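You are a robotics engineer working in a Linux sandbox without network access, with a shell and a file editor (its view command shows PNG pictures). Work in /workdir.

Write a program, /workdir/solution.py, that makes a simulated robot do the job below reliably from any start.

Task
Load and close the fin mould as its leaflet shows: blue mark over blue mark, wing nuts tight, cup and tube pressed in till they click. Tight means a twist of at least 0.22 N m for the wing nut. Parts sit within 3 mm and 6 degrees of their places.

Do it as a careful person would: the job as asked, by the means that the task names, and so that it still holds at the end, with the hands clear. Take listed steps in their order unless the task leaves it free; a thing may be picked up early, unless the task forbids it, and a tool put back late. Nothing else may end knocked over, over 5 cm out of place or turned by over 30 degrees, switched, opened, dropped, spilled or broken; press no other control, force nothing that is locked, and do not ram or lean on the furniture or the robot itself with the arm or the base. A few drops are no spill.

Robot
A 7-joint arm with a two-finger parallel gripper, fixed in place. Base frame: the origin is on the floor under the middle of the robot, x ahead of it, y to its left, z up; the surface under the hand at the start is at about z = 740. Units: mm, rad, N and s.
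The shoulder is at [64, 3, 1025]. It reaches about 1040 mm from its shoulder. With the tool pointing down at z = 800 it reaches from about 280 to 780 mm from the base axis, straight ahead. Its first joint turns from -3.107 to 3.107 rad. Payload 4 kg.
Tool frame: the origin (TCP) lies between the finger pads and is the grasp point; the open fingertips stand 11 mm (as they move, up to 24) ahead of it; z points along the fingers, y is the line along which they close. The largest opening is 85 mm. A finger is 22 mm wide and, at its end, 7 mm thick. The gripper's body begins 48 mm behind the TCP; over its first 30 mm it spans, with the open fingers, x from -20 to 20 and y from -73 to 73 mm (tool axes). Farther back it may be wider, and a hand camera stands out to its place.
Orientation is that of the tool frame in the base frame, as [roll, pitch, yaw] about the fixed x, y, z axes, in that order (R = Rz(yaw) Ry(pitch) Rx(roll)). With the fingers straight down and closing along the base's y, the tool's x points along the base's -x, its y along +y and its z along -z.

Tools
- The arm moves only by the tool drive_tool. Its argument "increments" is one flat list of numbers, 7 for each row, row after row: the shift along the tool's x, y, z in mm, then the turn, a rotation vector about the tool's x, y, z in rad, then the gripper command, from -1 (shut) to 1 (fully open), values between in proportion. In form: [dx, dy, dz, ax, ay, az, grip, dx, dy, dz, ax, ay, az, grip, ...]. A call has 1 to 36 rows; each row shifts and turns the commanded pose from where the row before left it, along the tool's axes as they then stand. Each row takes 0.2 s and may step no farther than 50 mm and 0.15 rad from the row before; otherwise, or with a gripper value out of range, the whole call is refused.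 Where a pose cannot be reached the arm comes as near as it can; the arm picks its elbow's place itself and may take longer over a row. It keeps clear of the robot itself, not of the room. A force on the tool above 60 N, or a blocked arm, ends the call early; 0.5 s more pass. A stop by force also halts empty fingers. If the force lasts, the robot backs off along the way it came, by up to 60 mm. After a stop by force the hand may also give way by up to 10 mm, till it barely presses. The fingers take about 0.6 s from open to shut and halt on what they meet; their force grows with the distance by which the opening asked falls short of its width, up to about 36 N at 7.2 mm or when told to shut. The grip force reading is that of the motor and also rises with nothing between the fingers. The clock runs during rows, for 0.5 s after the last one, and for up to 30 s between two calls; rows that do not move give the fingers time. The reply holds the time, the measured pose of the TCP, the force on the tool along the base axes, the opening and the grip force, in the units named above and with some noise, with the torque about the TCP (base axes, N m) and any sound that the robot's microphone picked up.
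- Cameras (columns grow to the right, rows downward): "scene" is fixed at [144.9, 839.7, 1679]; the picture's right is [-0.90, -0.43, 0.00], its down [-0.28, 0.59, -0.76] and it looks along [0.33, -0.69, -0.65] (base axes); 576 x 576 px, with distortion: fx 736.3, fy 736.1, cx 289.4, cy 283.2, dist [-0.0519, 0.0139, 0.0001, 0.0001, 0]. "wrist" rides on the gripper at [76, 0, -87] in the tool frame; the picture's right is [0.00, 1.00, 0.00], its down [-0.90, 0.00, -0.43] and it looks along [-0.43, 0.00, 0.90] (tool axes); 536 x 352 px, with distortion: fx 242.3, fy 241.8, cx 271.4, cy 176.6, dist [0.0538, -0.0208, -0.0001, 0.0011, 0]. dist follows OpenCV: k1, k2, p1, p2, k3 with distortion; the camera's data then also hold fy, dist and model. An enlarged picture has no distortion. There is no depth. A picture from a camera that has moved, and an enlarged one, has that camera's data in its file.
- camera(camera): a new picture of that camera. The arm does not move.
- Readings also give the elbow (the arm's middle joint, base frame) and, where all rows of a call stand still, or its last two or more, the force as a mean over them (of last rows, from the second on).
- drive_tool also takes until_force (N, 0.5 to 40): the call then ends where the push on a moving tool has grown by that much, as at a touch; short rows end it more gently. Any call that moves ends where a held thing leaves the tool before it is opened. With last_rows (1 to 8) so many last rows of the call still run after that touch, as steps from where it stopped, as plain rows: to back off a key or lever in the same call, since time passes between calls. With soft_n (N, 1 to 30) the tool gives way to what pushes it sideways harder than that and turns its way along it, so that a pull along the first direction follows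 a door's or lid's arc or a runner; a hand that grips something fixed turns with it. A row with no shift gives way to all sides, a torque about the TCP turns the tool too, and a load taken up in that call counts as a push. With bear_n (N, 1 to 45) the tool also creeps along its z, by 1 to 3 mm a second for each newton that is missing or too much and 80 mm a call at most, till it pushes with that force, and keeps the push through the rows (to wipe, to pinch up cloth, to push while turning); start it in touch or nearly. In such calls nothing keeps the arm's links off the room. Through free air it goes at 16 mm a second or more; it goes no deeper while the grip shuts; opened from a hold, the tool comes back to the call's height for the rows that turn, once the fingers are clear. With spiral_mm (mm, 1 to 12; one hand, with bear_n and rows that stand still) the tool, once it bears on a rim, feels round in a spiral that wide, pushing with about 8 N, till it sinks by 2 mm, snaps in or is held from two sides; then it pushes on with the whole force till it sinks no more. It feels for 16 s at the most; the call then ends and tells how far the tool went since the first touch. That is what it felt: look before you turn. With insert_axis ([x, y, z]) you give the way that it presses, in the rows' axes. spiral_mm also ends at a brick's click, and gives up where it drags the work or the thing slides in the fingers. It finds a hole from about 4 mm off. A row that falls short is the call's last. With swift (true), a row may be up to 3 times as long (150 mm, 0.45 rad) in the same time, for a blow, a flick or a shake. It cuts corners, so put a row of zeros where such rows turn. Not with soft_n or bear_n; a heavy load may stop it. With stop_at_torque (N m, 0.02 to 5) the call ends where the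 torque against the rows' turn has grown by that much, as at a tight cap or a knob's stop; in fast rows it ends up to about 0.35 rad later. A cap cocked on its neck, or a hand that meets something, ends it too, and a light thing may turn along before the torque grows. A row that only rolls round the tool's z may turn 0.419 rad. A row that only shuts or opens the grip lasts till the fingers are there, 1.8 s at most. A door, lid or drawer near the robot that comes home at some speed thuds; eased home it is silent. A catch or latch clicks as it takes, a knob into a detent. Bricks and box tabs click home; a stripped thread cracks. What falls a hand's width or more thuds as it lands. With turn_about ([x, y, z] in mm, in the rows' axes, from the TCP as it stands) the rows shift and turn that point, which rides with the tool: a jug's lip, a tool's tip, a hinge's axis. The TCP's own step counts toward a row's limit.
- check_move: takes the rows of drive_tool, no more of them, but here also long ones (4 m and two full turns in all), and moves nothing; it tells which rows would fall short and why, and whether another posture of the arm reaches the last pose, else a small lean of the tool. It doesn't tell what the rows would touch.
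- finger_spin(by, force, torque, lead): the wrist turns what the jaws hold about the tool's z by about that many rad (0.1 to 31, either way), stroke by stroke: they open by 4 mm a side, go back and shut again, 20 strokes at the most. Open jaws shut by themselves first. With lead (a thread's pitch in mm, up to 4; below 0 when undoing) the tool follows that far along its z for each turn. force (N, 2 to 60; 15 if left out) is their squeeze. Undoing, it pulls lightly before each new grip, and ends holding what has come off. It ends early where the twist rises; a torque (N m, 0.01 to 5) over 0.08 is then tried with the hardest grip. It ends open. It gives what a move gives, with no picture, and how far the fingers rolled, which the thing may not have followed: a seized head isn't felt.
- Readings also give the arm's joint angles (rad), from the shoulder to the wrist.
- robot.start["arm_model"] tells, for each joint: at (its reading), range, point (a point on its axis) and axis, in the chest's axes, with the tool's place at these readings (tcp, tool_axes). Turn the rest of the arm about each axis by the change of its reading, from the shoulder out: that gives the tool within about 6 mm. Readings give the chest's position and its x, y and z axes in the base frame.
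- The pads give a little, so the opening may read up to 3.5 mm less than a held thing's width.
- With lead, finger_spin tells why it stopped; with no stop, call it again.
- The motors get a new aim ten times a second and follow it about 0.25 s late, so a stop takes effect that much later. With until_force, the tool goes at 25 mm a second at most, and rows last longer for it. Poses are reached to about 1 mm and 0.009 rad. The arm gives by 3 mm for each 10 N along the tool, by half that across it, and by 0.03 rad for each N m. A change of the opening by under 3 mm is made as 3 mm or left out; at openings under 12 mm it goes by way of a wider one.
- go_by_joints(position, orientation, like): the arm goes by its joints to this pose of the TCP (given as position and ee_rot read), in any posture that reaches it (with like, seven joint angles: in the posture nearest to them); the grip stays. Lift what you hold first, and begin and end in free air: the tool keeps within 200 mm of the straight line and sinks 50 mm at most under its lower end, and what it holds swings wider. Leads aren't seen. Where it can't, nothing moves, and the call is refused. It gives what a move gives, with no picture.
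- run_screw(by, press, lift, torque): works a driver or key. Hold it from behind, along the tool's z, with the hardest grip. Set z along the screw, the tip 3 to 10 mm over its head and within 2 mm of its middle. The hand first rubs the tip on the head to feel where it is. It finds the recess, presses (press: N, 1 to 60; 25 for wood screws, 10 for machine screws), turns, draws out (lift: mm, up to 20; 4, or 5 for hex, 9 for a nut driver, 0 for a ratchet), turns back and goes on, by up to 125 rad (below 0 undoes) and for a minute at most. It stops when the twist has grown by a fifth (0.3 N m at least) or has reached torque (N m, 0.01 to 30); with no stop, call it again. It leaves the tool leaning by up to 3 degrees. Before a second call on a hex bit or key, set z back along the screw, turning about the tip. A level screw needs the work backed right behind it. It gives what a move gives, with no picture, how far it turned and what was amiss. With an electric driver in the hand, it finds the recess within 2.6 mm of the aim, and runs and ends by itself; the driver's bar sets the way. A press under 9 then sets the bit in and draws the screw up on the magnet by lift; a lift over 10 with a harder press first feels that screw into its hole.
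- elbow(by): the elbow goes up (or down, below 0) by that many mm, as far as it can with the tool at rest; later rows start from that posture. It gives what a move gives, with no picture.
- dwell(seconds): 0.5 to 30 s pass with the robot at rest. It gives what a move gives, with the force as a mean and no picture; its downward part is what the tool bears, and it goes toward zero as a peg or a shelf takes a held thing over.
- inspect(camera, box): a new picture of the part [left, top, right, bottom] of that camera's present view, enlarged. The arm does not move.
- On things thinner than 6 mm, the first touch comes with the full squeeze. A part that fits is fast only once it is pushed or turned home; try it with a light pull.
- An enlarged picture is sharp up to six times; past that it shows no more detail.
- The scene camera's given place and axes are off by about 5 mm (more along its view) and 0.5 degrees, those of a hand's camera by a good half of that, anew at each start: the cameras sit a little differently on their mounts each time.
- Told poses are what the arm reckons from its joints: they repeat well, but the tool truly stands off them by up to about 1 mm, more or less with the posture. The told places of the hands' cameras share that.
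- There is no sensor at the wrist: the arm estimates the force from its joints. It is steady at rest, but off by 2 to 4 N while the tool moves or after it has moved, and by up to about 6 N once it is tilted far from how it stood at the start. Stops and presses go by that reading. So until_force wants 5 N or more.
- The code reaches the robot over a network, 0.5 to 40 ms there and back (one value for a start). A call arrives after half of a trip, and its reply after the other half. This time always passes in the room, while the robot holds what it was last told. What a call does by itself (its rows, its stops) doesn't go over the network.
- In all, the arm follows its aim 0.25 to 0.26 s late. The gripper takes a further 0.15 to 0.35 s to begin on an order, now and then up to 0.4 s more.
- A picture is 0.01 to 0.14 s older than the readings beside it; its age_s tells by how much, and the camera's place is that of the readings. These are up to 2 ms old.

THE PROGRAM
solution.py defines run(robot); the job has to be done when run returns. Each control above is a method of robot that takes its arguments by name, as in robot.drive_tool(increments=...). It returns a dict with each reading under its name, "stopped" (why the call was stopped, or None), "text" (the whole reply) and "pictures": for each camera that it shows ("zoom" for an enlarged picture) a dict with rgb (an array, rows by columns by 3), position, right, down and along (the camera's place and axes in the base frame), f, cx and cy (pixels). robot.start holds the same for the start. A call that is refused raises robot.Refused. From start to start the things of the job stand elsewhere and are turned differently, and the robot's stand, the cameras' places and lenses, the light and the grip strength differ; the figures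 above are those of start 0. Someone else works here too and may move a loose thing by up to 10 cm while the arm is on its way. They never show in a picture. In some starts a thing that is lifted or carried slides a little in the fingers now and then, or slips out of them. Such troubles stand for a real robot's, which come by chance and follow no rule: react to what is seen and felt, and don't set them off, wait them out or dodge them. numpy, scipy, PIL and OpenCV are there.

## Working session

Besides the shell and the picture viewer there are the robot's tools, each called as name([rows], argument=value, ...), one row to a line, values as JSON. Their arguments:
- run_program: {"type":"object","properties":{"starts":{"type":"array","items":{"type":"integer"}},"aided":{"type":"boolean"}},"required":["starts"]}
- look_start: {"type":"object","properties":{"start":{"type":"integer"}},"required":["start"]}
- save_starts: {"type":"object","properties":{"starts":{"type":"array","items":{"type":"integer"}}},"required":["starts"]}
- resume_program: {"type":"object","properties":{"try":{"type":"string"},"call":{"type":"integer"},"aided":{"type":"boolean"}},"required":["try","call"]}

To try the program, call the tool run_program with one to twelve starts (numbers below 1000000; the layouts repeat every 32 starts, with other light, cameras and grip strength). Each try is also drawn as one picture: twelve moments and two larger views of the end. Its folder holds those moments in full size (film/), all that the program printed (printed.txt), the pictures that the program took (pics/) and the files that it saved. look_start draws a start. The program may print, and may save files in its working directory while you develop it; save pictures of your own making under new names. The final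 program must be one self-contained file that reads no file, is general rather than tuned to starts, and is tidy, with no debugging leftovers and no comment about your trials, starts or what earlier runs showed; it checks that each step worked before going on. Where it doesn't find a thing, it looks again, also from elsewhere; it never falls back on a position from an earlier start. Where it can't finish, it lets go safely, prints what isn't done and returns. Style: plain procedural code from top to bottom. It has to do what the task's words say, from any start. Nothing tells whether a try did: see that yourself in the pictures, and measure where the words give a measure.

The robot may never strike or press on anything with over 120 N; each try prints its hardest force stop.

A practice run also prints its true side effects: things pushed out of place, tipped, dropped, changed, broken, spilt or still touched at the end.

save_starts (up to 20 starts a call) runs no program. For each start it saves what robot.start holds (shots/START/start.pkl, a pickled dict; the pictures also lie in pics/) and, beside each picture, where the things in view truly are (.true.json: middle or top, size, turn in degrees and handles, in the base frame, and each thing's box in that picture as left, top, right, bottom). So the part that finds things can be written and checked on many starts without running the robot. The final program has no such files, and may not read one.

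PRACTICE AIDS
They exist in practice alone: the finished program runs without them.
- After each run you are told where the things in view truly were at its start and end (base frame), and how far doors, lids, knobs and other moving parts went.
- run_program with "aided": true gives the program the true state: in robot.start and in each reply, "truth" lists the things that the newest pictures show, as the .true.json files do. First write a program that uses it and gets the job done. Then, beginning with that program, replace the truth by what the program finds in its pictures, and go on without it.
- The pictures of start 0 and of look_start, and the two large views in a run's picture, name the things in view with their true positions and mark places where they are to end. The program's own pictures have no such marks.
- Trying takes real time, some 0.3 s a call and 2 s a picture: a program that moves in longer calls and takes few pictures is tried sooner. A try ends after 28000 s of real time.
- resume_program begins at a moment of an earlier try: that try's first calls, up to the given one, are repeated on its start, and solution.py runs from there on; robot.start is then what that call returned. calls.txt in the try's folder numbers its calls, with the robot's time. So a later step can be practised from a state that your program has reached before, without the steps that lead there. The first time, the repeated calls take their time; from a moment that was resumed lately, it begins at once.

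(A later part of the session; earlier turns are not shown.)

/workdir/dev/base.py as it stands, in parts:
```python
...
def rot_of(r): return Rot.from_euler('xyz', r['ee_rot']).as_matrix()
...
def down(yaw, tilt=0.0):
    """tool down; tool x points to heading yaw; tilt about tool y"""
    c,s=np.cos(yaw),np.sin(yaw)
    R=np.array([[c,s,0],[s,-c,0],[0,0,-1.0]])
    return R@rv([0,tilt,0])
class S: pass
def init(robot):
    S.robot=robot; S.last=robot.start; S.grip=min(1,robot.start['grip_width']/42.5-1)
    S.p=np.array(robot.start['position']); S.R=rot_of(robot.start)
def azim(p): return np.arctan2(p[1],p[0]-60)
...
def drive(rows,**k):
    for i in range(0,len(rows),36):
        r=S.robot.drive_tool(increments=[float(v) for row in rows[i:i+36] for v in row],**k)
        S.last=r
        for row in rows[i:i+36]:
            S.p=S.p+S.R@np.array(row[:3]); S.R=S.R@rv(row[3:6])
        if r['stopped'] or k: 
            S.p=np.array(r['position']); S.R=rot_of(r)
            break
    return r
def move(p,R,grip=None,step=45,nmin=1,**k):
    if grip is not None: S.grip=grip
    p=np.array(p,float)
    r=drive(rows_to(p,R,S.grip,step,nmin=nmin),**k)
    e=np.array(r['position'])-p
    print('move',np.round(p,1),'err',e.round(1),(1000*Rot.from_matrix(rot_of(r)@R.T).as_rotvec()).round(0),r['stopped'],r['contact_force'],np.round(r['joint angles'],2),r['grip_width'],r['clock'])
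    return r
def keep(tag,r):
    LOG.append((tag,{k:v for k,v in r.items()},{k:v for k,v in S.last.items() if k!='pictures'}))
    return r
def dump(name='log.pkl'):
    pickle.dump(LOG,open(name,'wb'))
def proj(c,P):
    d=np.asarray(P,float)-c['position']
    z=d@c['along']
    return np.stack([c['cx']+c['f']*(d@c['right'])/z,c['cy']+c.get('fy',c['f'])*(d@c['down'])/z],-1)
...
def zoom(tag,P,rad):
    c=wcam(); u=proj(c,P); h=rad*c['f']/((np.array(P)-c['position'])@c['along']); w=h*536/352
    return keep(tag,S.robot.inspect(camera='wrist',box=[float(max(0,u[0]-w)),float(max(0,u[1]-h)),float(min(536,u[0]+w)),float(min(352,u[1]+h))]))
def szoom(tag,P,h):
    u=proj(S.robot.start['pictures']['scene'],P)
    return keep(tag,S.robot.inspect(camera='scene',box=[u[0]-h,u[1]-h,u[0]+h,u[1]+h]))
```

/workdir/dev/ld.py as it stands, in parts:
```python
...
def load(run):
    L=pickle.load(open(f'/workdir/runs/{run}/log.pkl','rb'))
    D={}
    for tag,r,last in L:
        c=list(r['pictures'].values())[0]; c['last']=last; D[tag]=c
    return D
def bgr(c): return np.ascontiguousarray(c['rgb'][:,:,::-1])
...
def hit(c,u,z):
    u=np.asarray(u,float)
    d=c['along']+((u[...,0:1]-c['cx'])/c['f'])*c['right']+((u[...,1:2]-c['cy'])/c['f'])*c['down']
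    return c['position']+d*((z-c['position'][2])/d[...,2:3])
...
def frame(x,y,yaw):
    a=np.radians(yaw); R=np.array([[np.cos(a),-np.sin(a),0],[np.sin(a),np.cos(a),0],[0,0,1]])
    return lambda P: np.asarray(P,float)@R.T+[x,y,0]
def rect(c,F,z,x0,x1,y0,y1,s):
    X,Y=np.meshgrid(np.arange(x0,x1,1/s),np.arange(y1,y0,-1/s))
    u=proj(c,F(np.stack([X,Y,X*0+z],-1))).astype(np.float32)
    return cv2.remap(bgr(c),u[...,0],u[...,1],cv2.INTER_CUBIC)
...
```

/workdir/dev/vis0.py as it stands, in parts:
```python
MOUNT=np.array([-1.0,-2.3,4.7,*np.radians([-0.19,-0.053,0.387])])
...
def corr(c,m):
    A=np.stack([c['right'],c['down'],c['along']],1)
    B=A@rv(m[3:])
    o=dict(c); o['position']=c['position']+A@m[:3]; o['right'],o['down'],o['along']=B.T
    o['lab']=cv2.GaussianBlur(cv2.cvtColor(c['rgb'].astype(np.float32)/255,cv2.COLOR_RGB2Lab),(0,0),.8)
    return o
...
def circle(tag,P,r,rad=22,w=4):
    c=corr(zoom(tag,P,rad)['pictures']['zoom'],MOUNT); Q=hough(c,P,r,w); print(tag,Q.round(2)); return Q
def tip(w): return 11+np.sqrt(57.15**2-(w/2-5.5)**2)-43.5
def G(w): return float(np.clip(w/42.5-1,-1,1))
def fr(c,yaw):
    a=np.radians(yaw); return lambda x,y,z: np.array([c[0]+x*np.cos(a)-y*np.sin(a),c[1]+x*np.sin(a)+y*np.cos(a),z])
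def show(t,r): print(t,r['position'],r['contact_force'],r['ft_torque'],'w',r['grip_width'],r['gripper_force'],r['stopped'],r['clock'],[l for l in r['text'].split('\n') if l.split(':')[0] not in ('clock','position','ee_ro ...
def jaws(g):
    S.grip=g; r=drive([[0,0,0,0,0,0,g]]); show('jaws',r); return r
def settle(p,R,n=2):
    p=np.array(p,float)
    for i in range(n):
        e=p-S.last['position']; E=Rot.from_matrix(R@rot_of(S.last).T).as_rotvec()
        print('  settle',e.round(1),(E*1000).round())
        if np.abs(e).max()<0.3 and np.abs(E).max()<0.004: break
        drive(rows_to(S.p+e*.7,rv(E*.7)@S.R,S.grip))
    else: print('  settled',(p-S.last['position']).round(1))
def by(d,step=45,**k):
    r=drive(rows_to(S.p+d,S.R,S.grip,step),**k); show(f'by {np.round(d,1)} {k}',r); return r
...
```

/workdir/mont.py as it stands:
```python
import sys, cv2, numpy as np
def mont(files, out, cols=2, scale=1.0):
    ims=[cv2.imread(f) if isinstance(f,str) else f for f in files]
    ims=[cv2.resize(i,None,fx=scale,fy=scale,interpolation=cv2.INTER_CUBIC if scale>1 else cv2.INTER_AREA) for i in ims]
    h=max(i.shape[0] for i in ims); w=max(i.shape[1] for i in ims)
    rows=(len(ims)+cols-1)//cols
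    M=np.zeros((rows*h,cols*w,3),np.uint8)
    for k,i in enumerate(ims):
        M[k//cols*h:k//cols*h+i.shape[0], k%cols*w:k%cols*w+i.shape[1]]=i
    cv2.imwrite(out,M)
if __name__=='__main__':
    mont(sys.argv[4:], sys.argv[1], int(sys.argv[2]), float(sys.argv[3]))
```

resume_program(try="runs/006_start0", call=43)

```text
start 0: the program crashed; ended at 200 s after 14 calls; force stops 0; side effects: fin vent is still touched; picture: runs/010_start0/film.png
truly, at the start (base frame, mm): fin mould middle [557.0, 45.0, 770.0], turned -9.0 degrees; steel dowel middle [747.0, 23.0, 758.0], turned -100.0 degrees; steel dowel middle [532.0, -172.0, 758.0], turned 136.0 degrees; brass bush middle [731.0, -106.0, 749.0], turned 168.0 degrees; brass bush middle [785.0, -183.0, 749.0], turned -48.0 degrees; green fin core middle [494.0, -294.0, 749.0], turned 116.0 degrees; mould top middle [606.0, 224.0, 764.0], turned 6.0 degrees; wing nut middle [792.0, -377.0, 751.0], turned 68.0 degrees; wing nut middle [627.0, -280.0, 751.0], turned 11.0 degrees; red pouring cup middle [636.0, -188.0, 755.0], turned 77.0 degrees; white vent tube middle [705.0, -298.0, 775.0], turned -90.0 degrees
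truly, at the end (base frame, mm): fin mould middle [557.0, 45.0, 770.0], turned -10.0 degrees; steel dowel middle [747.0, 23.0, 758.0], turned -100.0 degrees; steel dowel middle [532.0, -172.0, 758.0], turned 136.0 degrees; brass bush middle [731.0, -106.0, 749.0], turned 168.0 degrees; brass bush middle [785.0, -183.0, 749.0], turned -48.0 degrees; green fin core middle [494.0, -294.0, 749.0], turned 116.0 degrees; mould top middle [558.0, 45.0, 798.0], turned -10.0 degrees; wing nut middle [792.0, -377.0, 751.0], turned 68.0 degrees; wing nut middle [649.0, 21.0, 804.0], turned 83.0 degrees; red pouring cup middle [636.0, -188.0, 755.0], turned 77.0 degrees; white vent tube middle [705.0, -298.0, 800.0], turned -90.0 degrees; drilled block middle [705.0, -280.0, 749.0], turned -90.0 degrees; black cleat middle [635.0, -480.0, 748.0], turned 5.0 degrees; zinc anode middle [515.0, -480.0, 748.0], turned -10.0 degrees; fin mould leaflet middle [956.0, -87.0, 873.0], turned -95.0 degrees; brown mailer left inner wall middle [530.0, -596.0, 741.0], turned to 0.0 degrees (shut 90.0, open 0.0)
truly, parts that move: brown mailer left inner wall turns from 90 (shut) to 0 (open) degrees: 0 at the start, 0 to 0 on the way, 0 at the end; brown mailer left wall top turns from 90 (shut) to 0 (open) degrees: 0 at the start, 0 to 0 on the way, 0 at the end
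back [648.5, 19.8, 822.2] [0.8, 0.5, -1.3] [0.08, 0.17, -0.02] w 56.0 0.1 None 61.3 []
lift [648.2, 19.9, 831.9] [0.6, 0.4, 0.3] [0.1, 0.2, 0.06] w 56.0 0.0 None 62.0 []
spin [647.9, 20.4, 830.1] [-1.4, 0.9, 0.6] [-0.03, -0.22, 0.05] w 61.5 0.0 None 125.7 ['mean force: [-1.34, 0.9, 0.53]', 'fingers rolled: 14.835', 'strokes: 6']
[0.377, 0.932, 0.698, 1.272, -0.593, 1.14, -2.904] 101.19152426719666
spin [648.4, 20.3, 827.5] [-0.4, -0.3, -0.1] [0.18, -0.09, -0.05] w 61.5 0.1 None 185.5 ['mean force: [-0.36, -0.38, -0.22]', 'fingers rolled: 12.566', 'strokes: 5']
[0.393, 0.951, 0.742, 1.264, -0.635, 1.164, -2.876] 83.65652465820312
by [ 0  0 70] {} [647.9, 19.9, 898.2] [0.0, 0.5, -0.3] [-0.11, 0.15, -0.13] w 61.5 0.1 None 186.9 []
move [ 694.2 -293.9  870. ] err [0.1 0.2 0.2] [-2.  1.  0.] None [1.0, -0.7, 0.1] [-0.46  1.16 -0.13  0.46  0.12  1.52  1.4 ] 85.3 193.6
tube [ 703.8 -299.   799.6]
move [ 703.8 -299.   838.6] err [0.1 0.1 0.4] [0. 3. 6.] None [-1.7, 1.5, -0.3] [-0.45  1.24 -0.08  0.39  0.07  1.52  1.03] 29.6 195.4
move [ 703.8 -299.   808.6] err [ 0.6  0.  -0.1] [0. 3. 6.] None [-2.9, 0.0, -1.2] [-0.45  1.25 -0.08  0.44  0.07  1.45  1.02] 29.6 196.5
  settle [-0.6  0.   0.1] [-0. -3. -6.]
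  settle [0.3 0.2 0.5] [-1. -2.  1.]
  settled [-0.3 -0.1 -0.8]
jaws [704.0, -298.9, 809.5] [-0.4, -1.6, 1.6] [0.28, 0.14, 0.06] w 12.8 36.2 None 199.3 ['mean force: [-0.37, -1.51, 1.34]']
by [ 0  0 25] {} [704.0, -299.1, 834.1] [-1.5, 0.3, 0.7] [0.07, -0.34, -0.16] w 12.8 35.1 None 200.4 []
Traceback (most recent call last):
  File "solution.py", line 132, in run
    jaws(-1); by([0,0,25],10); szoom('stube',[P[0],P[1],800],30); by([-50,20,50],20); S.p=np.array(S.last['position'])
                               ~~~~~^^^^^^^^^^^^^^^^^^^^^^^^^^^^
  File "solution.py", line 66, in szoom
    u=proj(S.robot.start['pictures']['scene'],P)
           ~~~~~~~~~~~~~~~~~~~~~~~~~^^^^^^^^^
KeyError: 'scene'
```

```bash
cd /workdir; cut -c1-420 runs/010_start0/printed.txt | head -8;  cd dev; python3 -c "
from ld import *
D=load('010_start0')
mont([cv2.resize(bgr(D[k])[100:480],(536,351)) if k[0]=='s' else bgr(D[k]) for k in ['nut_on','stube','tube_held','tube_over','stube2','stube3']],'/workdir/v/a.png',3)
"
```

```text
back [648.5, 19.8, 822.2] [0.8, 0.5, -1.3] [0.08, 0.17, -0.02] w 56.0 0.1 None 61.3 []
lift [648.2, 19.9, 831.9] [0.6, 0.4, 0.3] [0.1, 0.2, 0.06] w 56.0 0.0 None 62.0 []
spin [647.9, 20.4, 830.1] [-1.4, 0.9, 0.6] [-0.03, -0.22, 0.05] w 61.5 0.0 None 125.7 ['mean force: [-1.34, 0.9, 0.53]', 'fingers rolled: 14.835', 'strokes: 6']
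[0.377, 0.932, 0.698, 1.272, -0.593, 1.14, -2.904] 101.19152426719666
spin [648.4, 20.3, 827.5] [-0.4, -0.3, -0.1] [0.18, -0.09, -0.05] w 61.5 0.1 None 185.5 ['mean force: [-0.36, -0.38, -0.22]', 'fingers rolled: 12.566', 'strokes: 5']
[0.393, 0.951, 0.742, 1.264, -0.635, 1.164, -2.876] 83.65652465820312
by [ 0  0 70] {} [647.9, 19.9, 898.2] [0.0, 0.5, -0.3] [-0.11, 0.15, -0.13] w 61.5 0.1 None 186.9 []
move [ 694.2 -293.9  870. ] err [0.1 0.2 0.2] [-2.  1.  0.] None [1.0, -0.7, 0.1] [-0.46  1.16 -0.13  0.46  0.12  1.52  1.4 ] 85.3 193.6Traceback (most recent call last):
  File "<string>", line 3, in <module>
    D=load('010_start0')
  File "/workdir/dev/ld.py", line 6, in load
    L=pickle.load(open(f'/workdir/runs/{run}/log.pkl','rb'))
                  ~~~~^^^^^^^^^^^^^^^^^^^^^^^^^^^^^^^^^^^^^
FileNotFoundError: [Errno 2] No such file or directory: '/workdir/runs/010_start0/log.pkl'
```

View /workdir/v/a.png

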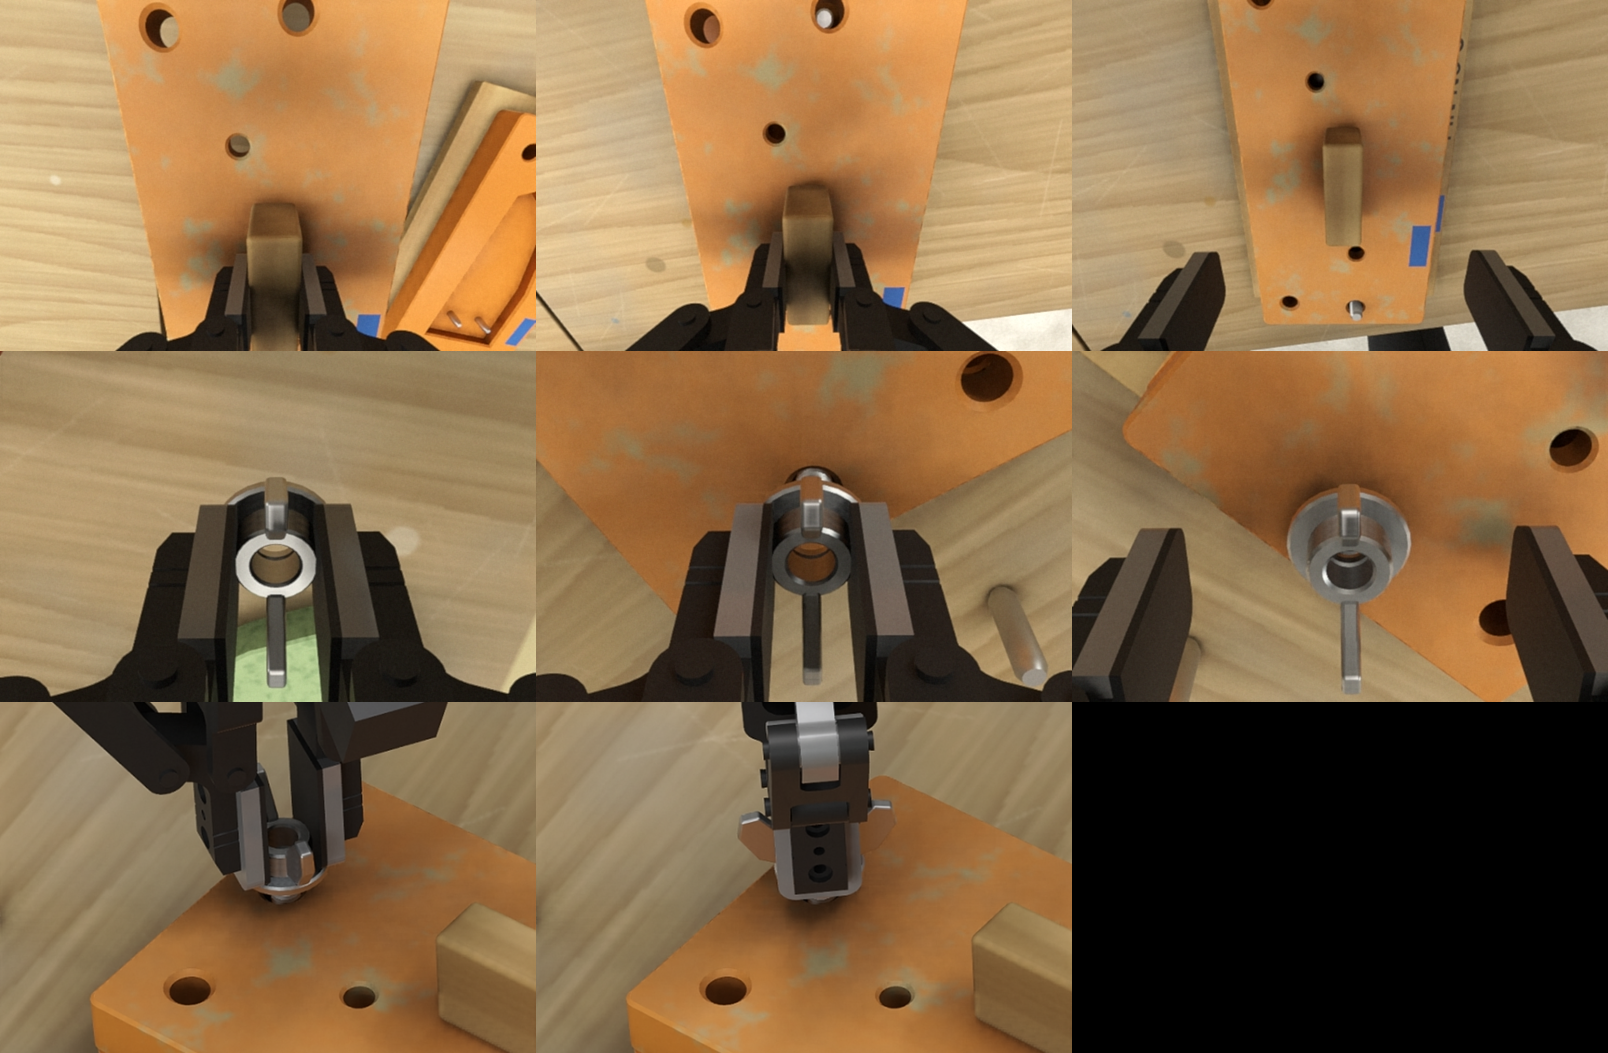

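```bash
cd /workdir; grep -n " 29\.[0-9] s" runs/006_start0/calls.txt; sed -i "s/u=proj(S.robot.start\['pictures'\]\['scene'\],P)/S.sc=getattr(S,'sc',None) or S.robot.camera(camera='scene')['pictures']['scene']; u=proj(S.sc,P)/" dev/base.py
python3 - <<'E'
s=open('/workdir/dev/base.py').read()
s=s.replace("if r['stopped'] or k: ","if r['stopped'] or 'out of reach' in r['text']:")
open('/workdir/dev/base.py','w').write(s)
E
cat > dev/e7.py <<'E'
def press(n):
    for i in range(n):
        r=by([0,0,-1.5],2)
        if r['contact_force'][2]>33: break
def run(robot):
    init(robot)
    m=fr((557.15,44.15),-9.5); hm=np.radians(-9.5)
    # tube
    P=np.array([703.8,-299]); h=0.6
    z=784+tip(12)
    move([P[0],P[1],z+50],down(h),G(30)); move([P[0],P[1],z],down(h),step=12); settle([P[0],P[1],z],down(h))
    jaws(-1); by([0,0,25],10); szoom('stube',[P[0],P[1],800],30); by([-50,20,50],20)
    zoom('tube_held',np.array(S.last['position'])+[0,0,-25],35)
    T=m(52,12,0); h=hm+1.2
    move([T[0],T[1],z+80],down(h),step=20); move([T[0],T[1],z+48],down(h),step=10); settle([T[0],T[1],z+48],down(h))
    zoom('tube_over',m(52,12,810),35); szoom('stube2',m(52,12,810),30)
    by([0,0,-12.0],2,until_force=6)
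    press(12)
    by([0,0,5]); jaws(G(30)); by([0,0,60]); szoom('stube3',m(52,12,810),30)
    # cup
    move([600,-188,880],down(2.5),1)
    from scipy.optimize import minimize
    c=corr(zoom('cup',[636,-188,755],40)['pictures']['zoom'],MOUNT)
    red=(c['lab'][...,1]>28).astype(np.float32)
    def sil(x):
        a=np.array([np.cos(x[2]),np.sin(x[2]),0]); b=np.array([-a[1],a[0],0]); t=np.arange(48)*np.pi/24; ring=np.outer(np.cos(t),b)+np.outer(np.sin(t),[0,0,1])
        M=np.zeros(red.shape,np.uint8); o=np.array([x[0],x[1],740+x[3]])
        for s0,s1,r in ((-20,x[4],x[3]),(x[4],x[5],x[6])):
            u=proj(c,np.vstack([o+s0*a+r*ring,o+s1*a+r*ring])); cv2.fillConvexPoly(M,cv2.convexHull((u*16).astype(np.int32)),255,cv2.LINE_AA,4)
        return np.abs(M/255-red).sum()
    x0=np.array([635.5,-189,np.radians(167),15.3,12,20,4.8])
    x=minimize(sil,x0,method='Nelder-Mead',options=dict(initial_simplex=np.vstack([x0,x0+np.diag([1,1,.05,.5,1,1,.5])]),maxfev=700)).x; print('cup',x,np.degrees(x[2]),sil(x))
    a=np.array([np.cos(x[2]),np.sin(x[2]),0]); o=np.array([x[0],x[1],740+x[3]])
    th=np.radians(15); zt=a*np.sin(th)+[0,0,-np.cos(th)]; xt=-a*np.cos(th)+[0,0,-np.sin(th)]; R=np.stack([xt,np.cross(zt,xt),zt],1)
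    p=o-7*a-zt*(tip(30)-9)
    move(p-zt*60,R,G(55)); move(p,R,step=12); settle(p,R); jaws(-1)
    p=np.array(S.last['position']); R=rot_of(S.last); al=R.T@a; tl=R.T@(o+x[5]*a-p); print('in hand',al,tl)
    by([0,0,150],20); zoom('cup_held',np.array(S.last['position'])+R@[0,0,15],35)
    hd=hm+np.pi/2; d=np.array([np.cos(hd),np.sin(hd),0]); zt=d*np.cos(th)+[0,0,-np.sin(th)]; xt=d*np.sin(th)+[0,0,np.cos(th)]; R=np.stack([xt,np.cross(zt,xt),zt],1)
    p=m(-50,-9,795)-R@tl
    r=robot.go_by_joints(position=[float(v) for v in p+[0,0,120]],orientation=[float(v) for v in Rot.from_matrix(R).as_euler('xyz')]); S.last=r; S.p=np.array(r['position']); S.R=rot_of(r); show('joints',r); print(r['joint angles'])
    move(p+[0,0,20],R,step=20); move(p,R,step=8); settle(p,R)
    zoom('cup_over',m(-50,-9,810),35); szoom('scup',m(-50,-9,810),50)
    by([0,0,-12.0],2,until_force=6)
    press(12)
    by([0,0,5]); jaws(G(50)); by([0,0,60]); szoom('scup2',m(-50,-9,810),50)
    dump()
E
cat dev/base.py dev/vis0.py dev/e7.py > solution.py
```

```text
19:19 29.1 s drive_tool
20:20 29.2 s inspect
```

resume_program(try="runs/006_start0", call=19)

```text
start 0: the program ran to its end; ended at 100 s after 66 calls; force stops 0; side effects: none; picture: runs/011_start0/film.png
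truly, at the start (base frame, mm): fin mould middle [557.0, 45.0, 770.0], turned -9.0 degrees; steel dowel middle [747.0, 23.0, 758.0], turned -100.0 degrees; steel dowel middle [532.0, -172.0, 758.0], turned 136.0 degrees; brass bush middle [731.0, -106.0, 749.0], turned 168.0 degrees; brass bush middle [785.0, -183.0, 749.0], turned -48.0 degrees; green fin core middle [494.0, -294.0, 749.0], turned 116.0 degrees; mould top middle [606.0, 224.0, 764.0], turned 6.0 degrees; wing nut middle [792.0, -377.0, 751.0], turned 68.0 degrees; wing nut middle [627.0, -280.0, 751.0], turned 11.0 degrees; red pouring cup middle [636.0, -188.0, 755.0], turned 77.0 degrees; white vent tube middle [705.0, -298.0, 775.0], turned -90.0 degrees
truly, at the end (base frame, mm): fin mould middle [557.0, 45.0, 770.0], turned -9.0 degrees; steel dowel middle [747.0, 23.0, 758.0], turned -100.0 degrees; brass bush middle [731.0, -106.0, 749.0], turned 168.0 degrees; brass bush middle [785.0, -183.0, 749.0], turned -48.0 degrees; green fin core middle [494.0, -294.0, 749.0], turned 116.0 degrees; mould top middle [559.0, 45.0, 798.0], turned -9.0 degrees; wing nut middle [792.0, -377.0, 751.0], turned 68.0 degrees; wing nut middle [627.0, -280.0, 751.0], turned 11.0 degrees; red pouring cup middle [506.0, 52.0, 808.0], turned 164.0 degrees; white vent tube middle [612.0, 50.0, 809.0], turned -35.0 degrees; drilled block middle [705.0, -280.0, 749.0], turned -90.0 degrees
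truly, parts that move: brown mailer left inner wall turns from 90 (shut) to 0 (open) degrees: 0 at the start, 0 to 0 on the way, 0 at the end
.07, -0.09] w 31.6 35.8 None 82.3 []
[-0.63, 0.867, -0.056, 1.756, -1.051, 1.51, 2.655]
move [504.3  29.2 843.8] err [-0.7  0.7 -0.2] [2. 0. 2.] None [0.7, 1.2, 1.9] [-0.62  1.09 -0.05  1.72 -1.06  1.43  2.82] 31.6 84.1
move [504.3  29.2 823.8] err [-0.7  0.9  8.3] [ 11. -20.   3.] None [-2.8, 0.8, 17.8] [-0.63  1.13 -0.06  1.71 -1.06  1.42  2.86] 31.6 85.2
  settle [ 0.7 -0.9 -8.3] [-11.  20.  -3.]
  settle [ 0.7 -0.7 -8. ] [-18.  26.  -6.]
  settled [ 0.7 -0.8 -8.1]
by [  0.   0. -12.] {'until_force': 6} [505.2, 29.7, 831.7] [0.2, 1.2, 4.4] [-0.44, 0.12, 0.01] w 31.6 35.3 stopped in row 5: the force on the tool changed by as much as was asked; the commanded pose now lies on the row's line, as far along as the tool got 88.3 ["stopped in row 5: the force on the tool changed by as much as was asked; the commanded pose now lies on the row's line, as far along as the tool got"]
by [ 0.   0.  -1.5] {} [504.6, 29.2, 829.8] [1.0, 1.8, 4.1] [-0.42, 0.19, 0.21] w 31.6 36.1 None 89.1 []
by [ 0.   0.  -1.5] {} [504.2, 29.0, 828.2] [0.4, 0.2, 5.7] [-0.46, 0.17, 0.1] w 31.6 35.7 None 89.8 []
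by [ 0.   0.  -1.5] {} [504.6, 28.6, 826.2] [-1.5, -0.5, 5.0] [-0.39, 0.24, -0.08] w 31.6 35.8 None 90.5 []
by [ 0.   0.  -1.5] {} [504.0, 28.6, 825.6] [-0.7, -0.3, 5.3] [-0.44, 0.16, -0.17] w 31.6 35.5 None 91.3 []
by [ 0.   0.  -1.5] {} [503.9, 28.7, 824.0] [-1.8, -0.2, 4.6] [-0.18, 0.06, -0.24] w 31.6 35.9 None 92.0 []
by [ 0.   0.  -1.5] {} [503.9, 28.3, 822.5] [-2.3, -0.5, 5.4] [-0.23, 0.03, -0.36] w 31.6 35.7 None 92.7 []
by [ 0.   0.  -1.5] {} [504.1, 27.8, 821.5] [-2.0, 0.2, 5.5] [-0.19, -0.09, -0.27] w 31.6 35.9 None 93.5 []
by [ 0.   0.  -1.5] {} [504.4, 27.6, 820.5] [-2.1, -0.5, 6.7] [-0.36, -0.06, -0.32] w 31.6 35.8 None 94.2 []
by [ 0.   0.  -1.5] {} [504.4, 27.6, 820.5] [-2.7, -0.6, 9.9] [-0.34, -0.01, -0.3] w 31.6 35.8 None 94.9 []
by [ 0.   0.  -1.5] {} [504.4, 27.6, 820.5] [-3.3, -0.9, 14.1] [-0.32, 0.05, -0.26] w 31.6 35.6 None 95.7 []
by [ 0.   0.  -1.5] {} [504.4, 27.6, 820.5] [-3.7, -1.0, 16.0] [-0.29, 0.05, -0.25] w 31.6 35.7 None 96.4 []
by [ 0.   0.  -1.5] {} [504.4, 27.5, 820.4] [-4.3, -1.4, 20.2] [-0.29, 0.07, -0.24] w 31.6 35.6 None 97.1 []
by [0 0 5] {} [504.4, 27.7, 820.5] [-3.1, -0.7, 10.4] [-0.31, -0.09, -0.31] w 31.6 35.9 None 97.8 []
jaws [502.6, 29.2, 820.0] [-4.2, 3.8, 1.1] [-0.3, 0.0, -0.22] w 50.5 0.0 None 99.4 ['mean force: [-2.86, 3.57, 1.95]']
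by [ 0  0 60] {} [504.9, 29.3, 878.1] [0.0, 3.0, 3.3] [-0.4, 0.22, -0.11] w 50.5 0.0 None 100.3 []
```

```bash
cd /workdir; grep -v settle runs/011_start0/printed.txt | cut -c1-200 | head -24;  cd dev; python3 -c "
from ld import *
D=load('011_start0')
mont([cv2.resize(bgr(D[k])[100:480],(536,351)) if k[0]=='s' else bgr(D[k]) for k in ['stube','tube_held','tube_over','stube2','stube3','cup_held','cup_over','scup','scup2']],'/workdir/v/c.png',3)
"
```

```text
move [ 703.8 -299.   858.6] err [ 0.2 -0.3 -0.6] [-2.  1. -1.] None [0.1, 0.6, -0.8] [-0.42  1.22  0.12  0.35 -0.11  1.57  1.06] 30.4 31.6
move [ 703.8 -299.   808.6] err [ 0.5  0.3 -0.1] [-4. -0. -1.] None [-0.9, -0.4, 1.8] [-0.41  1.24  0.11  0.47 -0.1   1.43  1.06] 30.4 33.2
jaws [703.8, -299.6, 808.7] [-0.7, -0.5, -0.1] [0.19, -0.08, -0.13] w 12.8 35.9 None 36.0 ['mean force: [-0.62, -0.48, 0.03]']
by [ 0  0 25] {} [703.9, -299.5, 833.9] [-1.2, -1.0, 0.1] [0.17, 0.01, -0.2] w 12.8 35.6 None 37.1 []
by [-50  20  50] {} [653.3, -278.7, 882.9] [-0.1, 0.2, 1.4] [0.09, -0.01, -0.08] w 12.8 36.2 None 38.5 []
move [610.4  47.4 888.6] err [-0.1 -0.6 -0.3] [-1. -6. -4.] None [0.3, 0.3, 0.1] [ 0.1   0.7   0.03  1.35 -0.02  1.08  0.96] 12.8 42.5
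move [610.4  47.4 856.6] err [ 0.2 -0.2 -1. ] [-0. -4. -3.] None [-0.1, -0.5, -0.3] [ 0.1   0.75  0.03  1.39 -0.02  1.    0.96] 12.8 43.8
by [  0.   0. -12.] {'until_force': 6} [610.6, 48.0, 844.4] [-0.9, -1.3, -0.3] [0.35, -0.18, 0.0] w 12.8 35.6 None 47.1 []
by [ 0.   0.  -1.5] {} [610.7, 47.8, 843.5] [-0.3, -1.0, 0.2] [0.32, 0.0, 0.04] w 12.8 35.3 None 47.8 []
by [ 0.   0.  -1.5] {} [610.8, 47.8, 843.5] [-0.9, -1.1, 3.2] [0.32, 0.04, 0.03] w 12.8 35.6 None 48.6 []
by [ 0.   0.  -1.5] {} [611.0, 47.8, 843.5] [-1.5, -1.2, 4.8] [0.32, 0.08, 0.04] w 12.8 35.9 None 49.3 []
by [ 0.   0.  -1.5] {} [611.0, 47.8, 843.4] [-2.7, -1.3, 8.7] [0.29, 0.19, 0.02] w 12.8 35.7 None 50.0 []
by [ 0.   0.  -1.5] {} [610.9, 47.7, 843.4] [-2.5, -0.8, 9.4] [0.29, 0.08, 0.01] w 12.8 35.7 None 50.8 []
by [ 0.   0.  -1.5] {} [611.1, 47.6, 843.3] [-3.2, -0.6, 11.9] [0.24, 0.15, -0.02] w 12.8 36.0 None 51.5 []
by [ 0.   0.  -1.5] {} [611.1, 47.5, 843.3] [-3.8, -0.6, 13.7] [0.24, 0.19, -0.02] w 12.8 36.1 None 52.2 []
by [ 0.   0.  -1.5] {} [611.2, 47.5, 843.2] [-4.4, -0.6, 15.2] [0.23, 0.21, -0.02] w 12.8 36.8 None 52.9 []
by [ 0.   0.  -1.5] {} [611.6, 47.8, 842.7] [-4.5, -0.7, 17.9] [0.29, 0.32, -0.02] w 12.8 35.7 None 53.7 []
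by [ 0.   0.  -1.5] {} [611.6, 48.0, 841.8] [-4.9, -0.8, 18.9] [0.4, 0.31, 0.03] w 12.8 36.0 None 54.4 ['heard: snap']
by [ 0.   0.  -1.5] {} [611.7, 48.1, 841.8] [-5.7, -1.0, 21.8] [0.32, 0.39, 0.02] w 12.8 35.8 None 55.1 []
by [ 0.   0.  -1.5] {} [611.4, 48.2, 841.2] [-6.3, -0.5, 22.9] [0.22, 0.34, 0.03] w 12.8 35.8 None 55.9 []
by [0 0 5] {} [611.3, 48.2, 841.2] [-2.2, 0.3, 15.6] [0.23, 0.24, 0.01] w 12.8 35.4 None 56.6 []
jaws [611.2, 48.1, 841.2] [0.4, 0.7, 0.0] [0.06, 0.12, -0.01] w 29.6 0.0 None 58.1 ['mean force: [0.33, 0.45, 0.18]']
by [ 0  0 60] {} [610.0, 47.3, 892.0] [0.4, 2.1, 0.7] [-0.34, 0.17, -0.01] w 29.6 0.1 None 59.1 []
move [ 600. -188.  880.] err [ 0.5  0.7 -0.6] [5. 1. 1.] None [0.9, 1.3, -0.3] [-0.52  0.8  -0.37  1.26  0.28  1.14  2.64] 85.3 61.8
```

View /workdir/v/c.png

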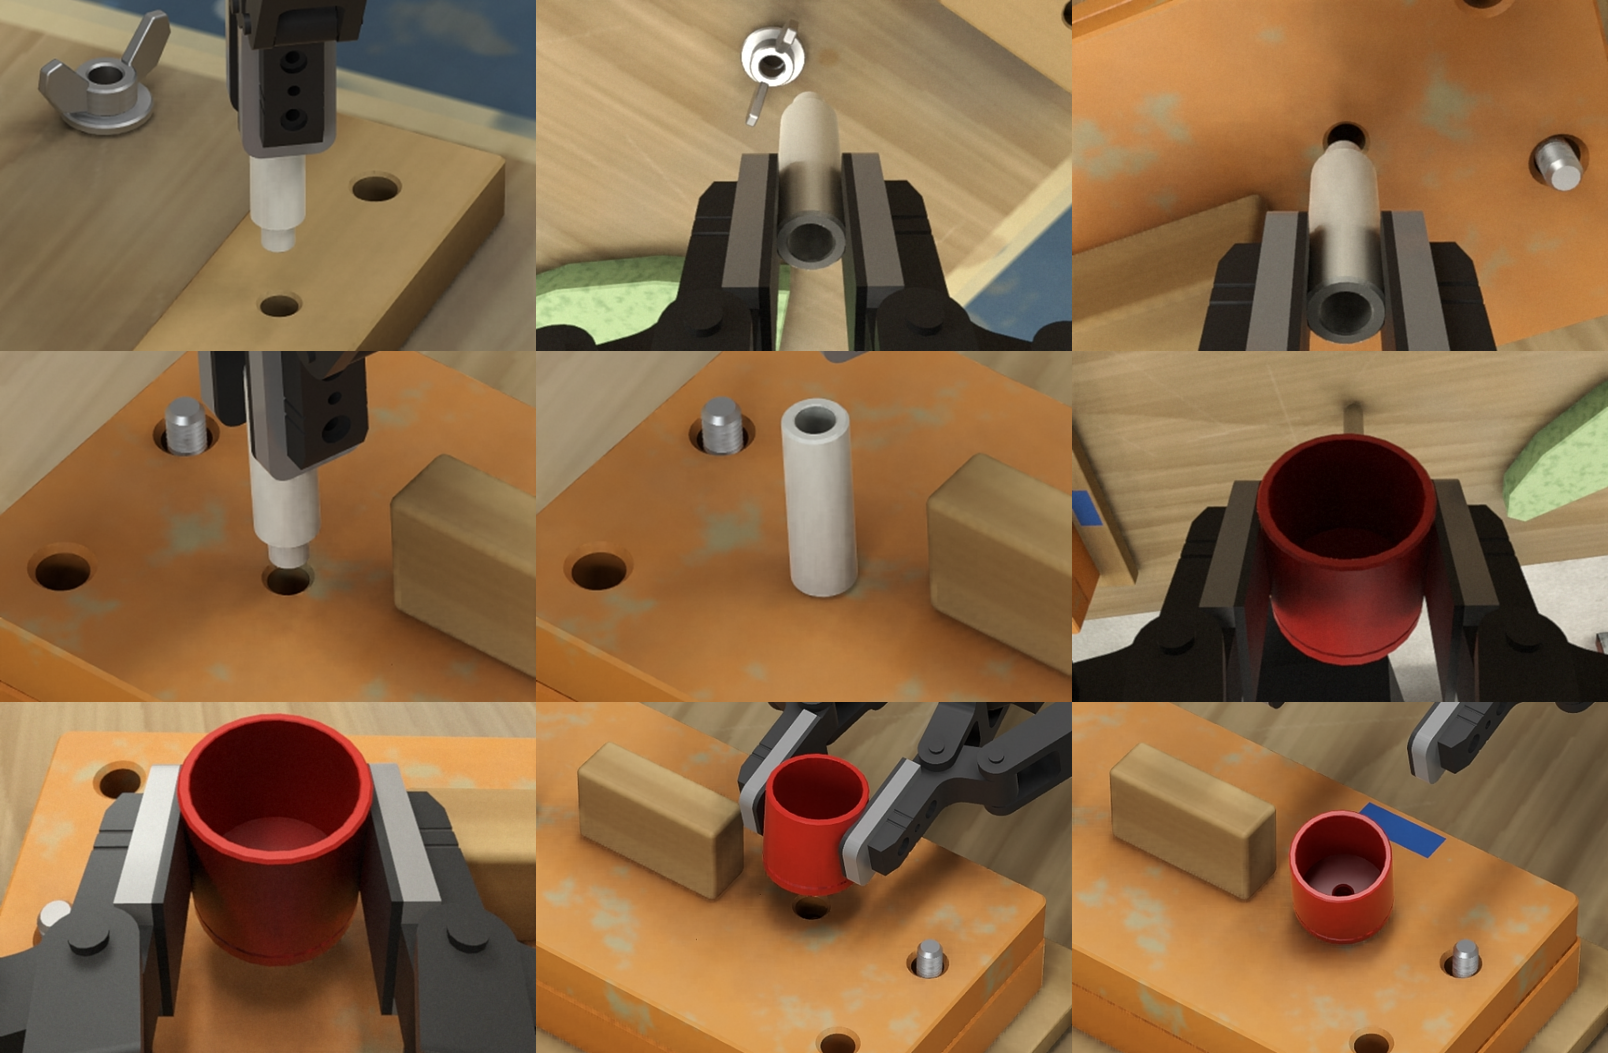

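```bash
cd /workdir; grep -E "^cup|in hand|heard" runs/011_start0/printed.txt | cut -c1-200; cd dev; cat > b2.py <<'E'
from ld import *
MOUNT=np.array([-1.0,-2.3,4.7,*np.radians([-0.19,-0.053,0.387])])
D=load('004_start0'); E=load('011_start0'); G=load('003_start0')
def plane(c,o,ex,ey,x0,x1,y0,y1,s):
    X,Y=np.meshgrid(np.arange(x0,x1,1/s),np.arange(y1,y0,-1/s))
    u=proj(c,np.asarray(o,float)+X[...,None]*ex+Y[...,None]*ey).astype(np.float32)
    return cv2.remap(bgr(c),u[...,0],u[...,1],cv2.INTER_CUBIC)
def g2(im,x0,x1,y0,y1,s,step):
    for x in range(int(np.ceil(x0/step))*step,x1,step):
        for y in range(int(np.ceil(y0/step))*step,y1,step):
            cv2.circle(im,(int(round((x-x0)*s)),int(round((y1-y)*s))),2 if x==0 or y==0 else 1,(255,255,0),-1)
    return im
ims=[]
a=np.radians(11.); ex=np.array([np.cos(a),np.sin(a),0]); Z=np.array([0,0,1.])
e=(-25,25,-5,28,10)
ims.append(g2(plane(corr(D['nut1'],MOUNT),[626.5,-281.6,740],ex,Z,*e),*e,5))
c=E['stube']; a=np.radians(68.); 
ims.append(g2(plane(c,hit(c,[115,100+70*380/351],750.7)*[1,1,0]+[0,0,740],np.array([np.cos(a),np.sin(a),0]),Z,*e),*e,5))
e=(-25,25,-16,17,10)
ims.append(g2(rect(corr(D['nut0'],MOUNT),frame(626.5,-281.6,11),742,*e),*e,5))
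e=(-45,5,-16,17,10)
ims.append(g2(rect(corr(D['top1_2'],MOUNT),frame(605.6,222.95,5.47),788,*e),*e,5))
ims.append(g2(rect(corr(D['top3_2'],MOUNT),frame(605.6,222.95,5.47),788,*e),*e,5))
e=(-72,-22,-66,-33,10)
ims.append(g2(rect(corr(D['mould3_3'],MOUNT),frame(557.15,44.15,-9.5),774,*e),*e,5))
mont(ims,'/workdir/v/a.png',3)
e=(-25,125,-35,35,10)
mont([g2(rect(corr(D['core2'],MOUNT),frame(513.95,-338.5,115.75),757,*e),*e,5)],'/workdir/v/b.png',1)
E
python3 b2.py
```

```text
by [ 0.   0.  -1.5] {} [611.6, 48.0, 841.8] [-4.9, -0.8, 18.9] [0.4, 0.31, 0.03] w 12.8 36.0 None 54.4 ['heard: snap']
cup [ 634.16256465 -189.6148263     2.92383209   15.43241224    8.86668715   18.70272436    4.79580937] 167.52323865911984 1034.0235294117647
in hand [-0.96560345 -0.00382652  0.25999104] [-24.08993517  -0.36134919  21.47010445]
```

View /workdir/v/a.png

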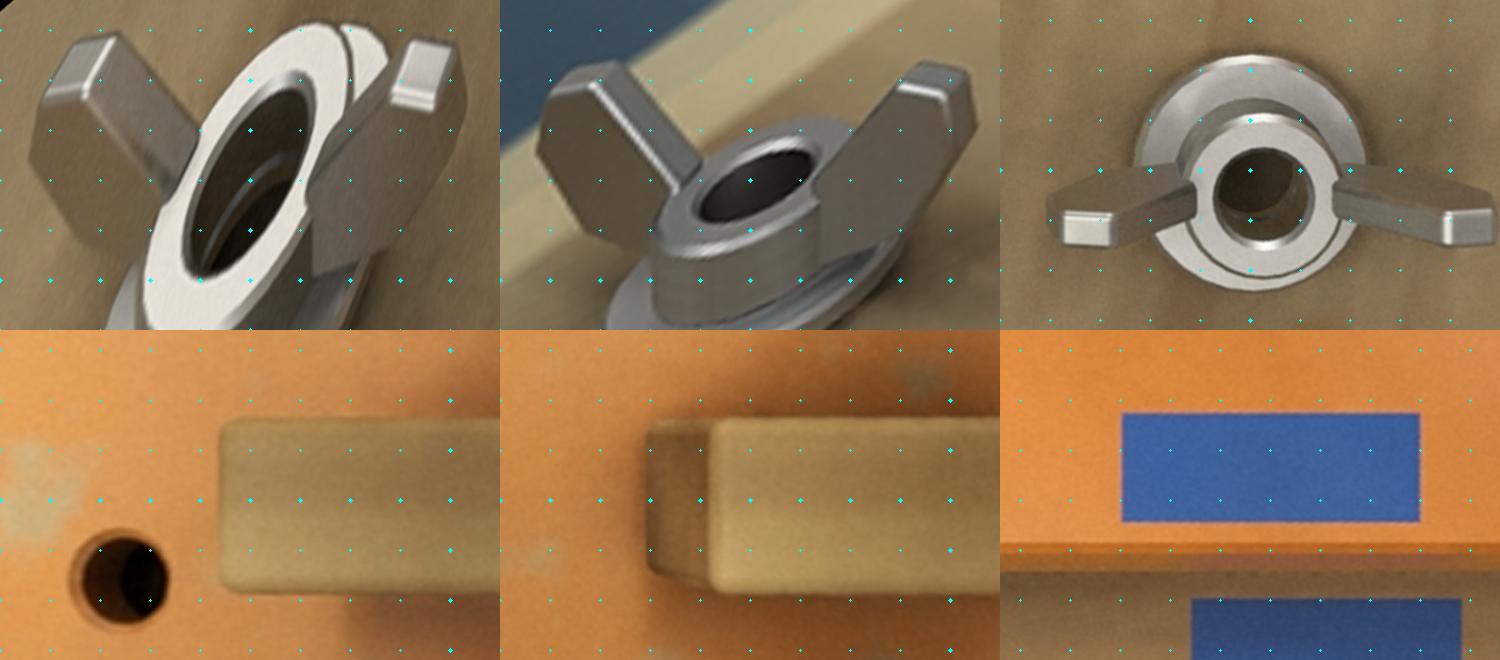

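View /workdir/v/b.png

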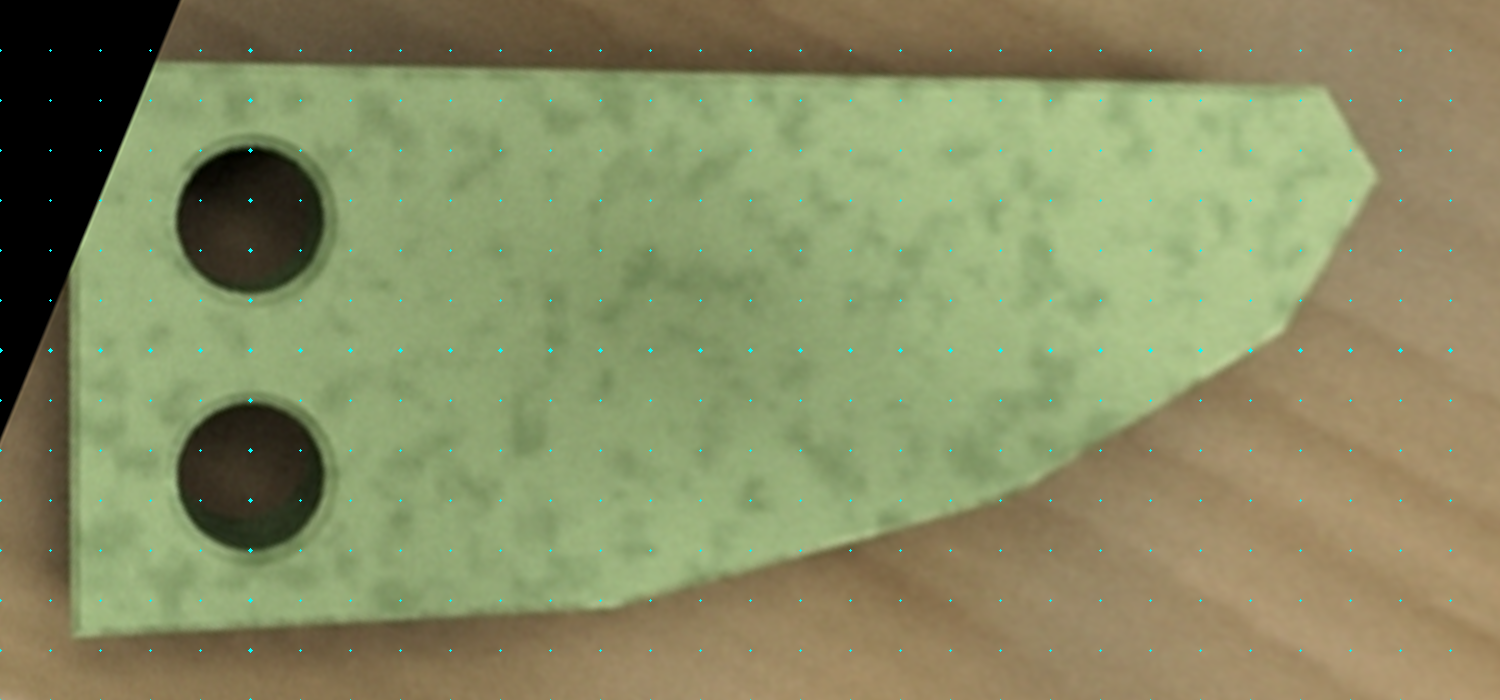

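```bash
cd /workdir
mkdir -p src; cat > src/a_head.py <<'E'
"""Load and close the fin mould: dowels, bushes, core, top, wing nuts, cup, tube.

Lengths are in mm, angles in rad. A pose is a 4 x 4 matrix in the base frame.
A part's own frame has its origin under its foot and z upward as it sits in the mould.
"""
from itertools import product
from types import SimpleNamespace as Bag

import cv2
import numpy as np
from scipy.optimize import least_squares
from scipy.spatial.transform import Rotation

BENCH = 740.0
UP = np.array([0.0, 0.0, 1.0])

arm = Bag()      # the robot, its last reading, the grip command and what it holds
lens = Bag()     # the hand camera and the correction of its mount
world = Bag()    # the things found so far


class Trouble(Exception):
    """A step did not work; it may be tried again."""


# ---------------------------------------------------------------- geometry

def pose(place=(0, 0, 0), turn=(0, 0, 0)):
    T = np.eye(4)
    T[:3, :3] = Rotation.from_rotvec(turn).as_matrix()
    T[:3, 3] = place
    return T


def flat(x, y, z, yaw=0.0):
    return pose((x, y, z), (0, 0, yaw))


def apply(T, points):
    return np.asarray(points, float) @ T[:3, :3].T + T[:3, 3]


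def inv(T):
    return np.linalg.inv(T)


def shifted(T, by):
    return pose(by) @ T


def turn_of(T):
    return Rotation.from_matrix(T[:3, :3]).as_rotvec()


def yaw_of(T):
    return np.arctan2(T[1, 0], T[0, 0])


def wrap(angle):
    return (angle + np.pi) % (2 * np.pi) - np.pi


def norm(v):
    return np.linalg.norm(v, axis=-1)


def circle(radius, z, x=0.0, y=0.0, count=32):
    a = np.arange(count) * 2 * np.pi / count
    return np.stack([x + radius * np.cos(a), y + radius * np.sin(a), np.full(count, float(z))], 1)


def lathe(*profile):
    return np.vstack([circle(radius, z) for radius, z in profile])


def block(xs, ys, zs):
    return np.array(list(product(xs, ys, zs)), float)


def rectangle(xs, ys, z):
    return np.array([(xs[i], ys[j], z) for i, j in ((0, 0), (1, 0), (1, 1), (0, 1))], float)


def along(corners, spacing):
    """Evenly spaced points on a closed polygon, and its direction at each."""
    sides = np.roll(corners, -1, 0) - corners
    ends = np.cumsum(norm(sides))
    count = max(12, int(ends[-1] / spacing))
    s = (np.arange(count) + 0.5) * ends[-1] / count
    i = np.searchsorted(ends, s)
    way = sides[i] / norm(sides[i])[:, None]
    return corners[i] + sides[i] - way * (ends[i] - s)[:, None], way
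E
cat > dev/collect.py <<'E'
def run(robot):
    init(robot)
    r=robot.go_by_joints(position=[520,0,1000],orientation=[np.pi,0,np.pi/2],like=[0,0.4,0,1.5,0,1.2,1.5]); S.last=r; S.p=np.array(r['position']); S.R=rot_of(r)
    truth={}
    def note(r):
        for o in r.get('truth',[]):
            if 'size' in o: truth[(o['name'],tuple(o['centre']))]=o
    note(robot.start)
    for k,y in enumerate(np.arange(460,-470,-115)):
        move([550 if abs(y)<400 else 520,y,990],down(np.pi/2),1)
        for j,b in enumerate(([0,20,272,196],[264,20,536,196])):
            note(keep(f'sv{k}_{j}',robot.inspect(camera='wrist',box=b)))
    T=list(truth.values())
    o=[o for o in T if o['name']=='fin mould'][0]; m=fr(o['centre'],o['yaw']); az=azim(o['centre'])
    for k,h in enumerate((2.4,0.8,-0.8,-2.4)):
        move(m(0,0,900),down(az+h))
        zoom(f'mould{k}',m(0,0,774),125)
        for j,P in enumerate((m(-70,-5,780),m(92,15,785))):
            zoom(f'mould{k}_{j}',P,(62,45)[j])
    for i,o in enumerate(T):
        n=o['name'].split()[-1]
        if n not in('dowel','bush','nut','cup','tube','core','top'): continue
        P=np.array(o['centre']); az=azim(P); u=np.array([np.cos(az),np.sin(az),0]); r=np.hypot(P[0]-60,P[1])
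        big=n in('core','top')
        for k,(h,back) in enumerate(((-1.6,25),(-1.6,-55))):
            hh=az+h
            p=P-u*max(30,r-670)-back*np.array([np.cos(hh),np.sin(hh),0]); p[2]=890 if big else 855
            move(p,down(hh)); zoom(f'{n}{i}_{k}',P,{'core':75,'top':120}.get(n,34))
    dump(); pickle.dump(T,open('truth.pkl','wb'))
E
sed -i "s/^    print('move'/    if r['stopped'] or np.abs(e).max()>4: print('move'/" dev/base.py
cat dev/base.py dev/vis0.py dev/collect.py > solution.py
```

```text
(no output)
```

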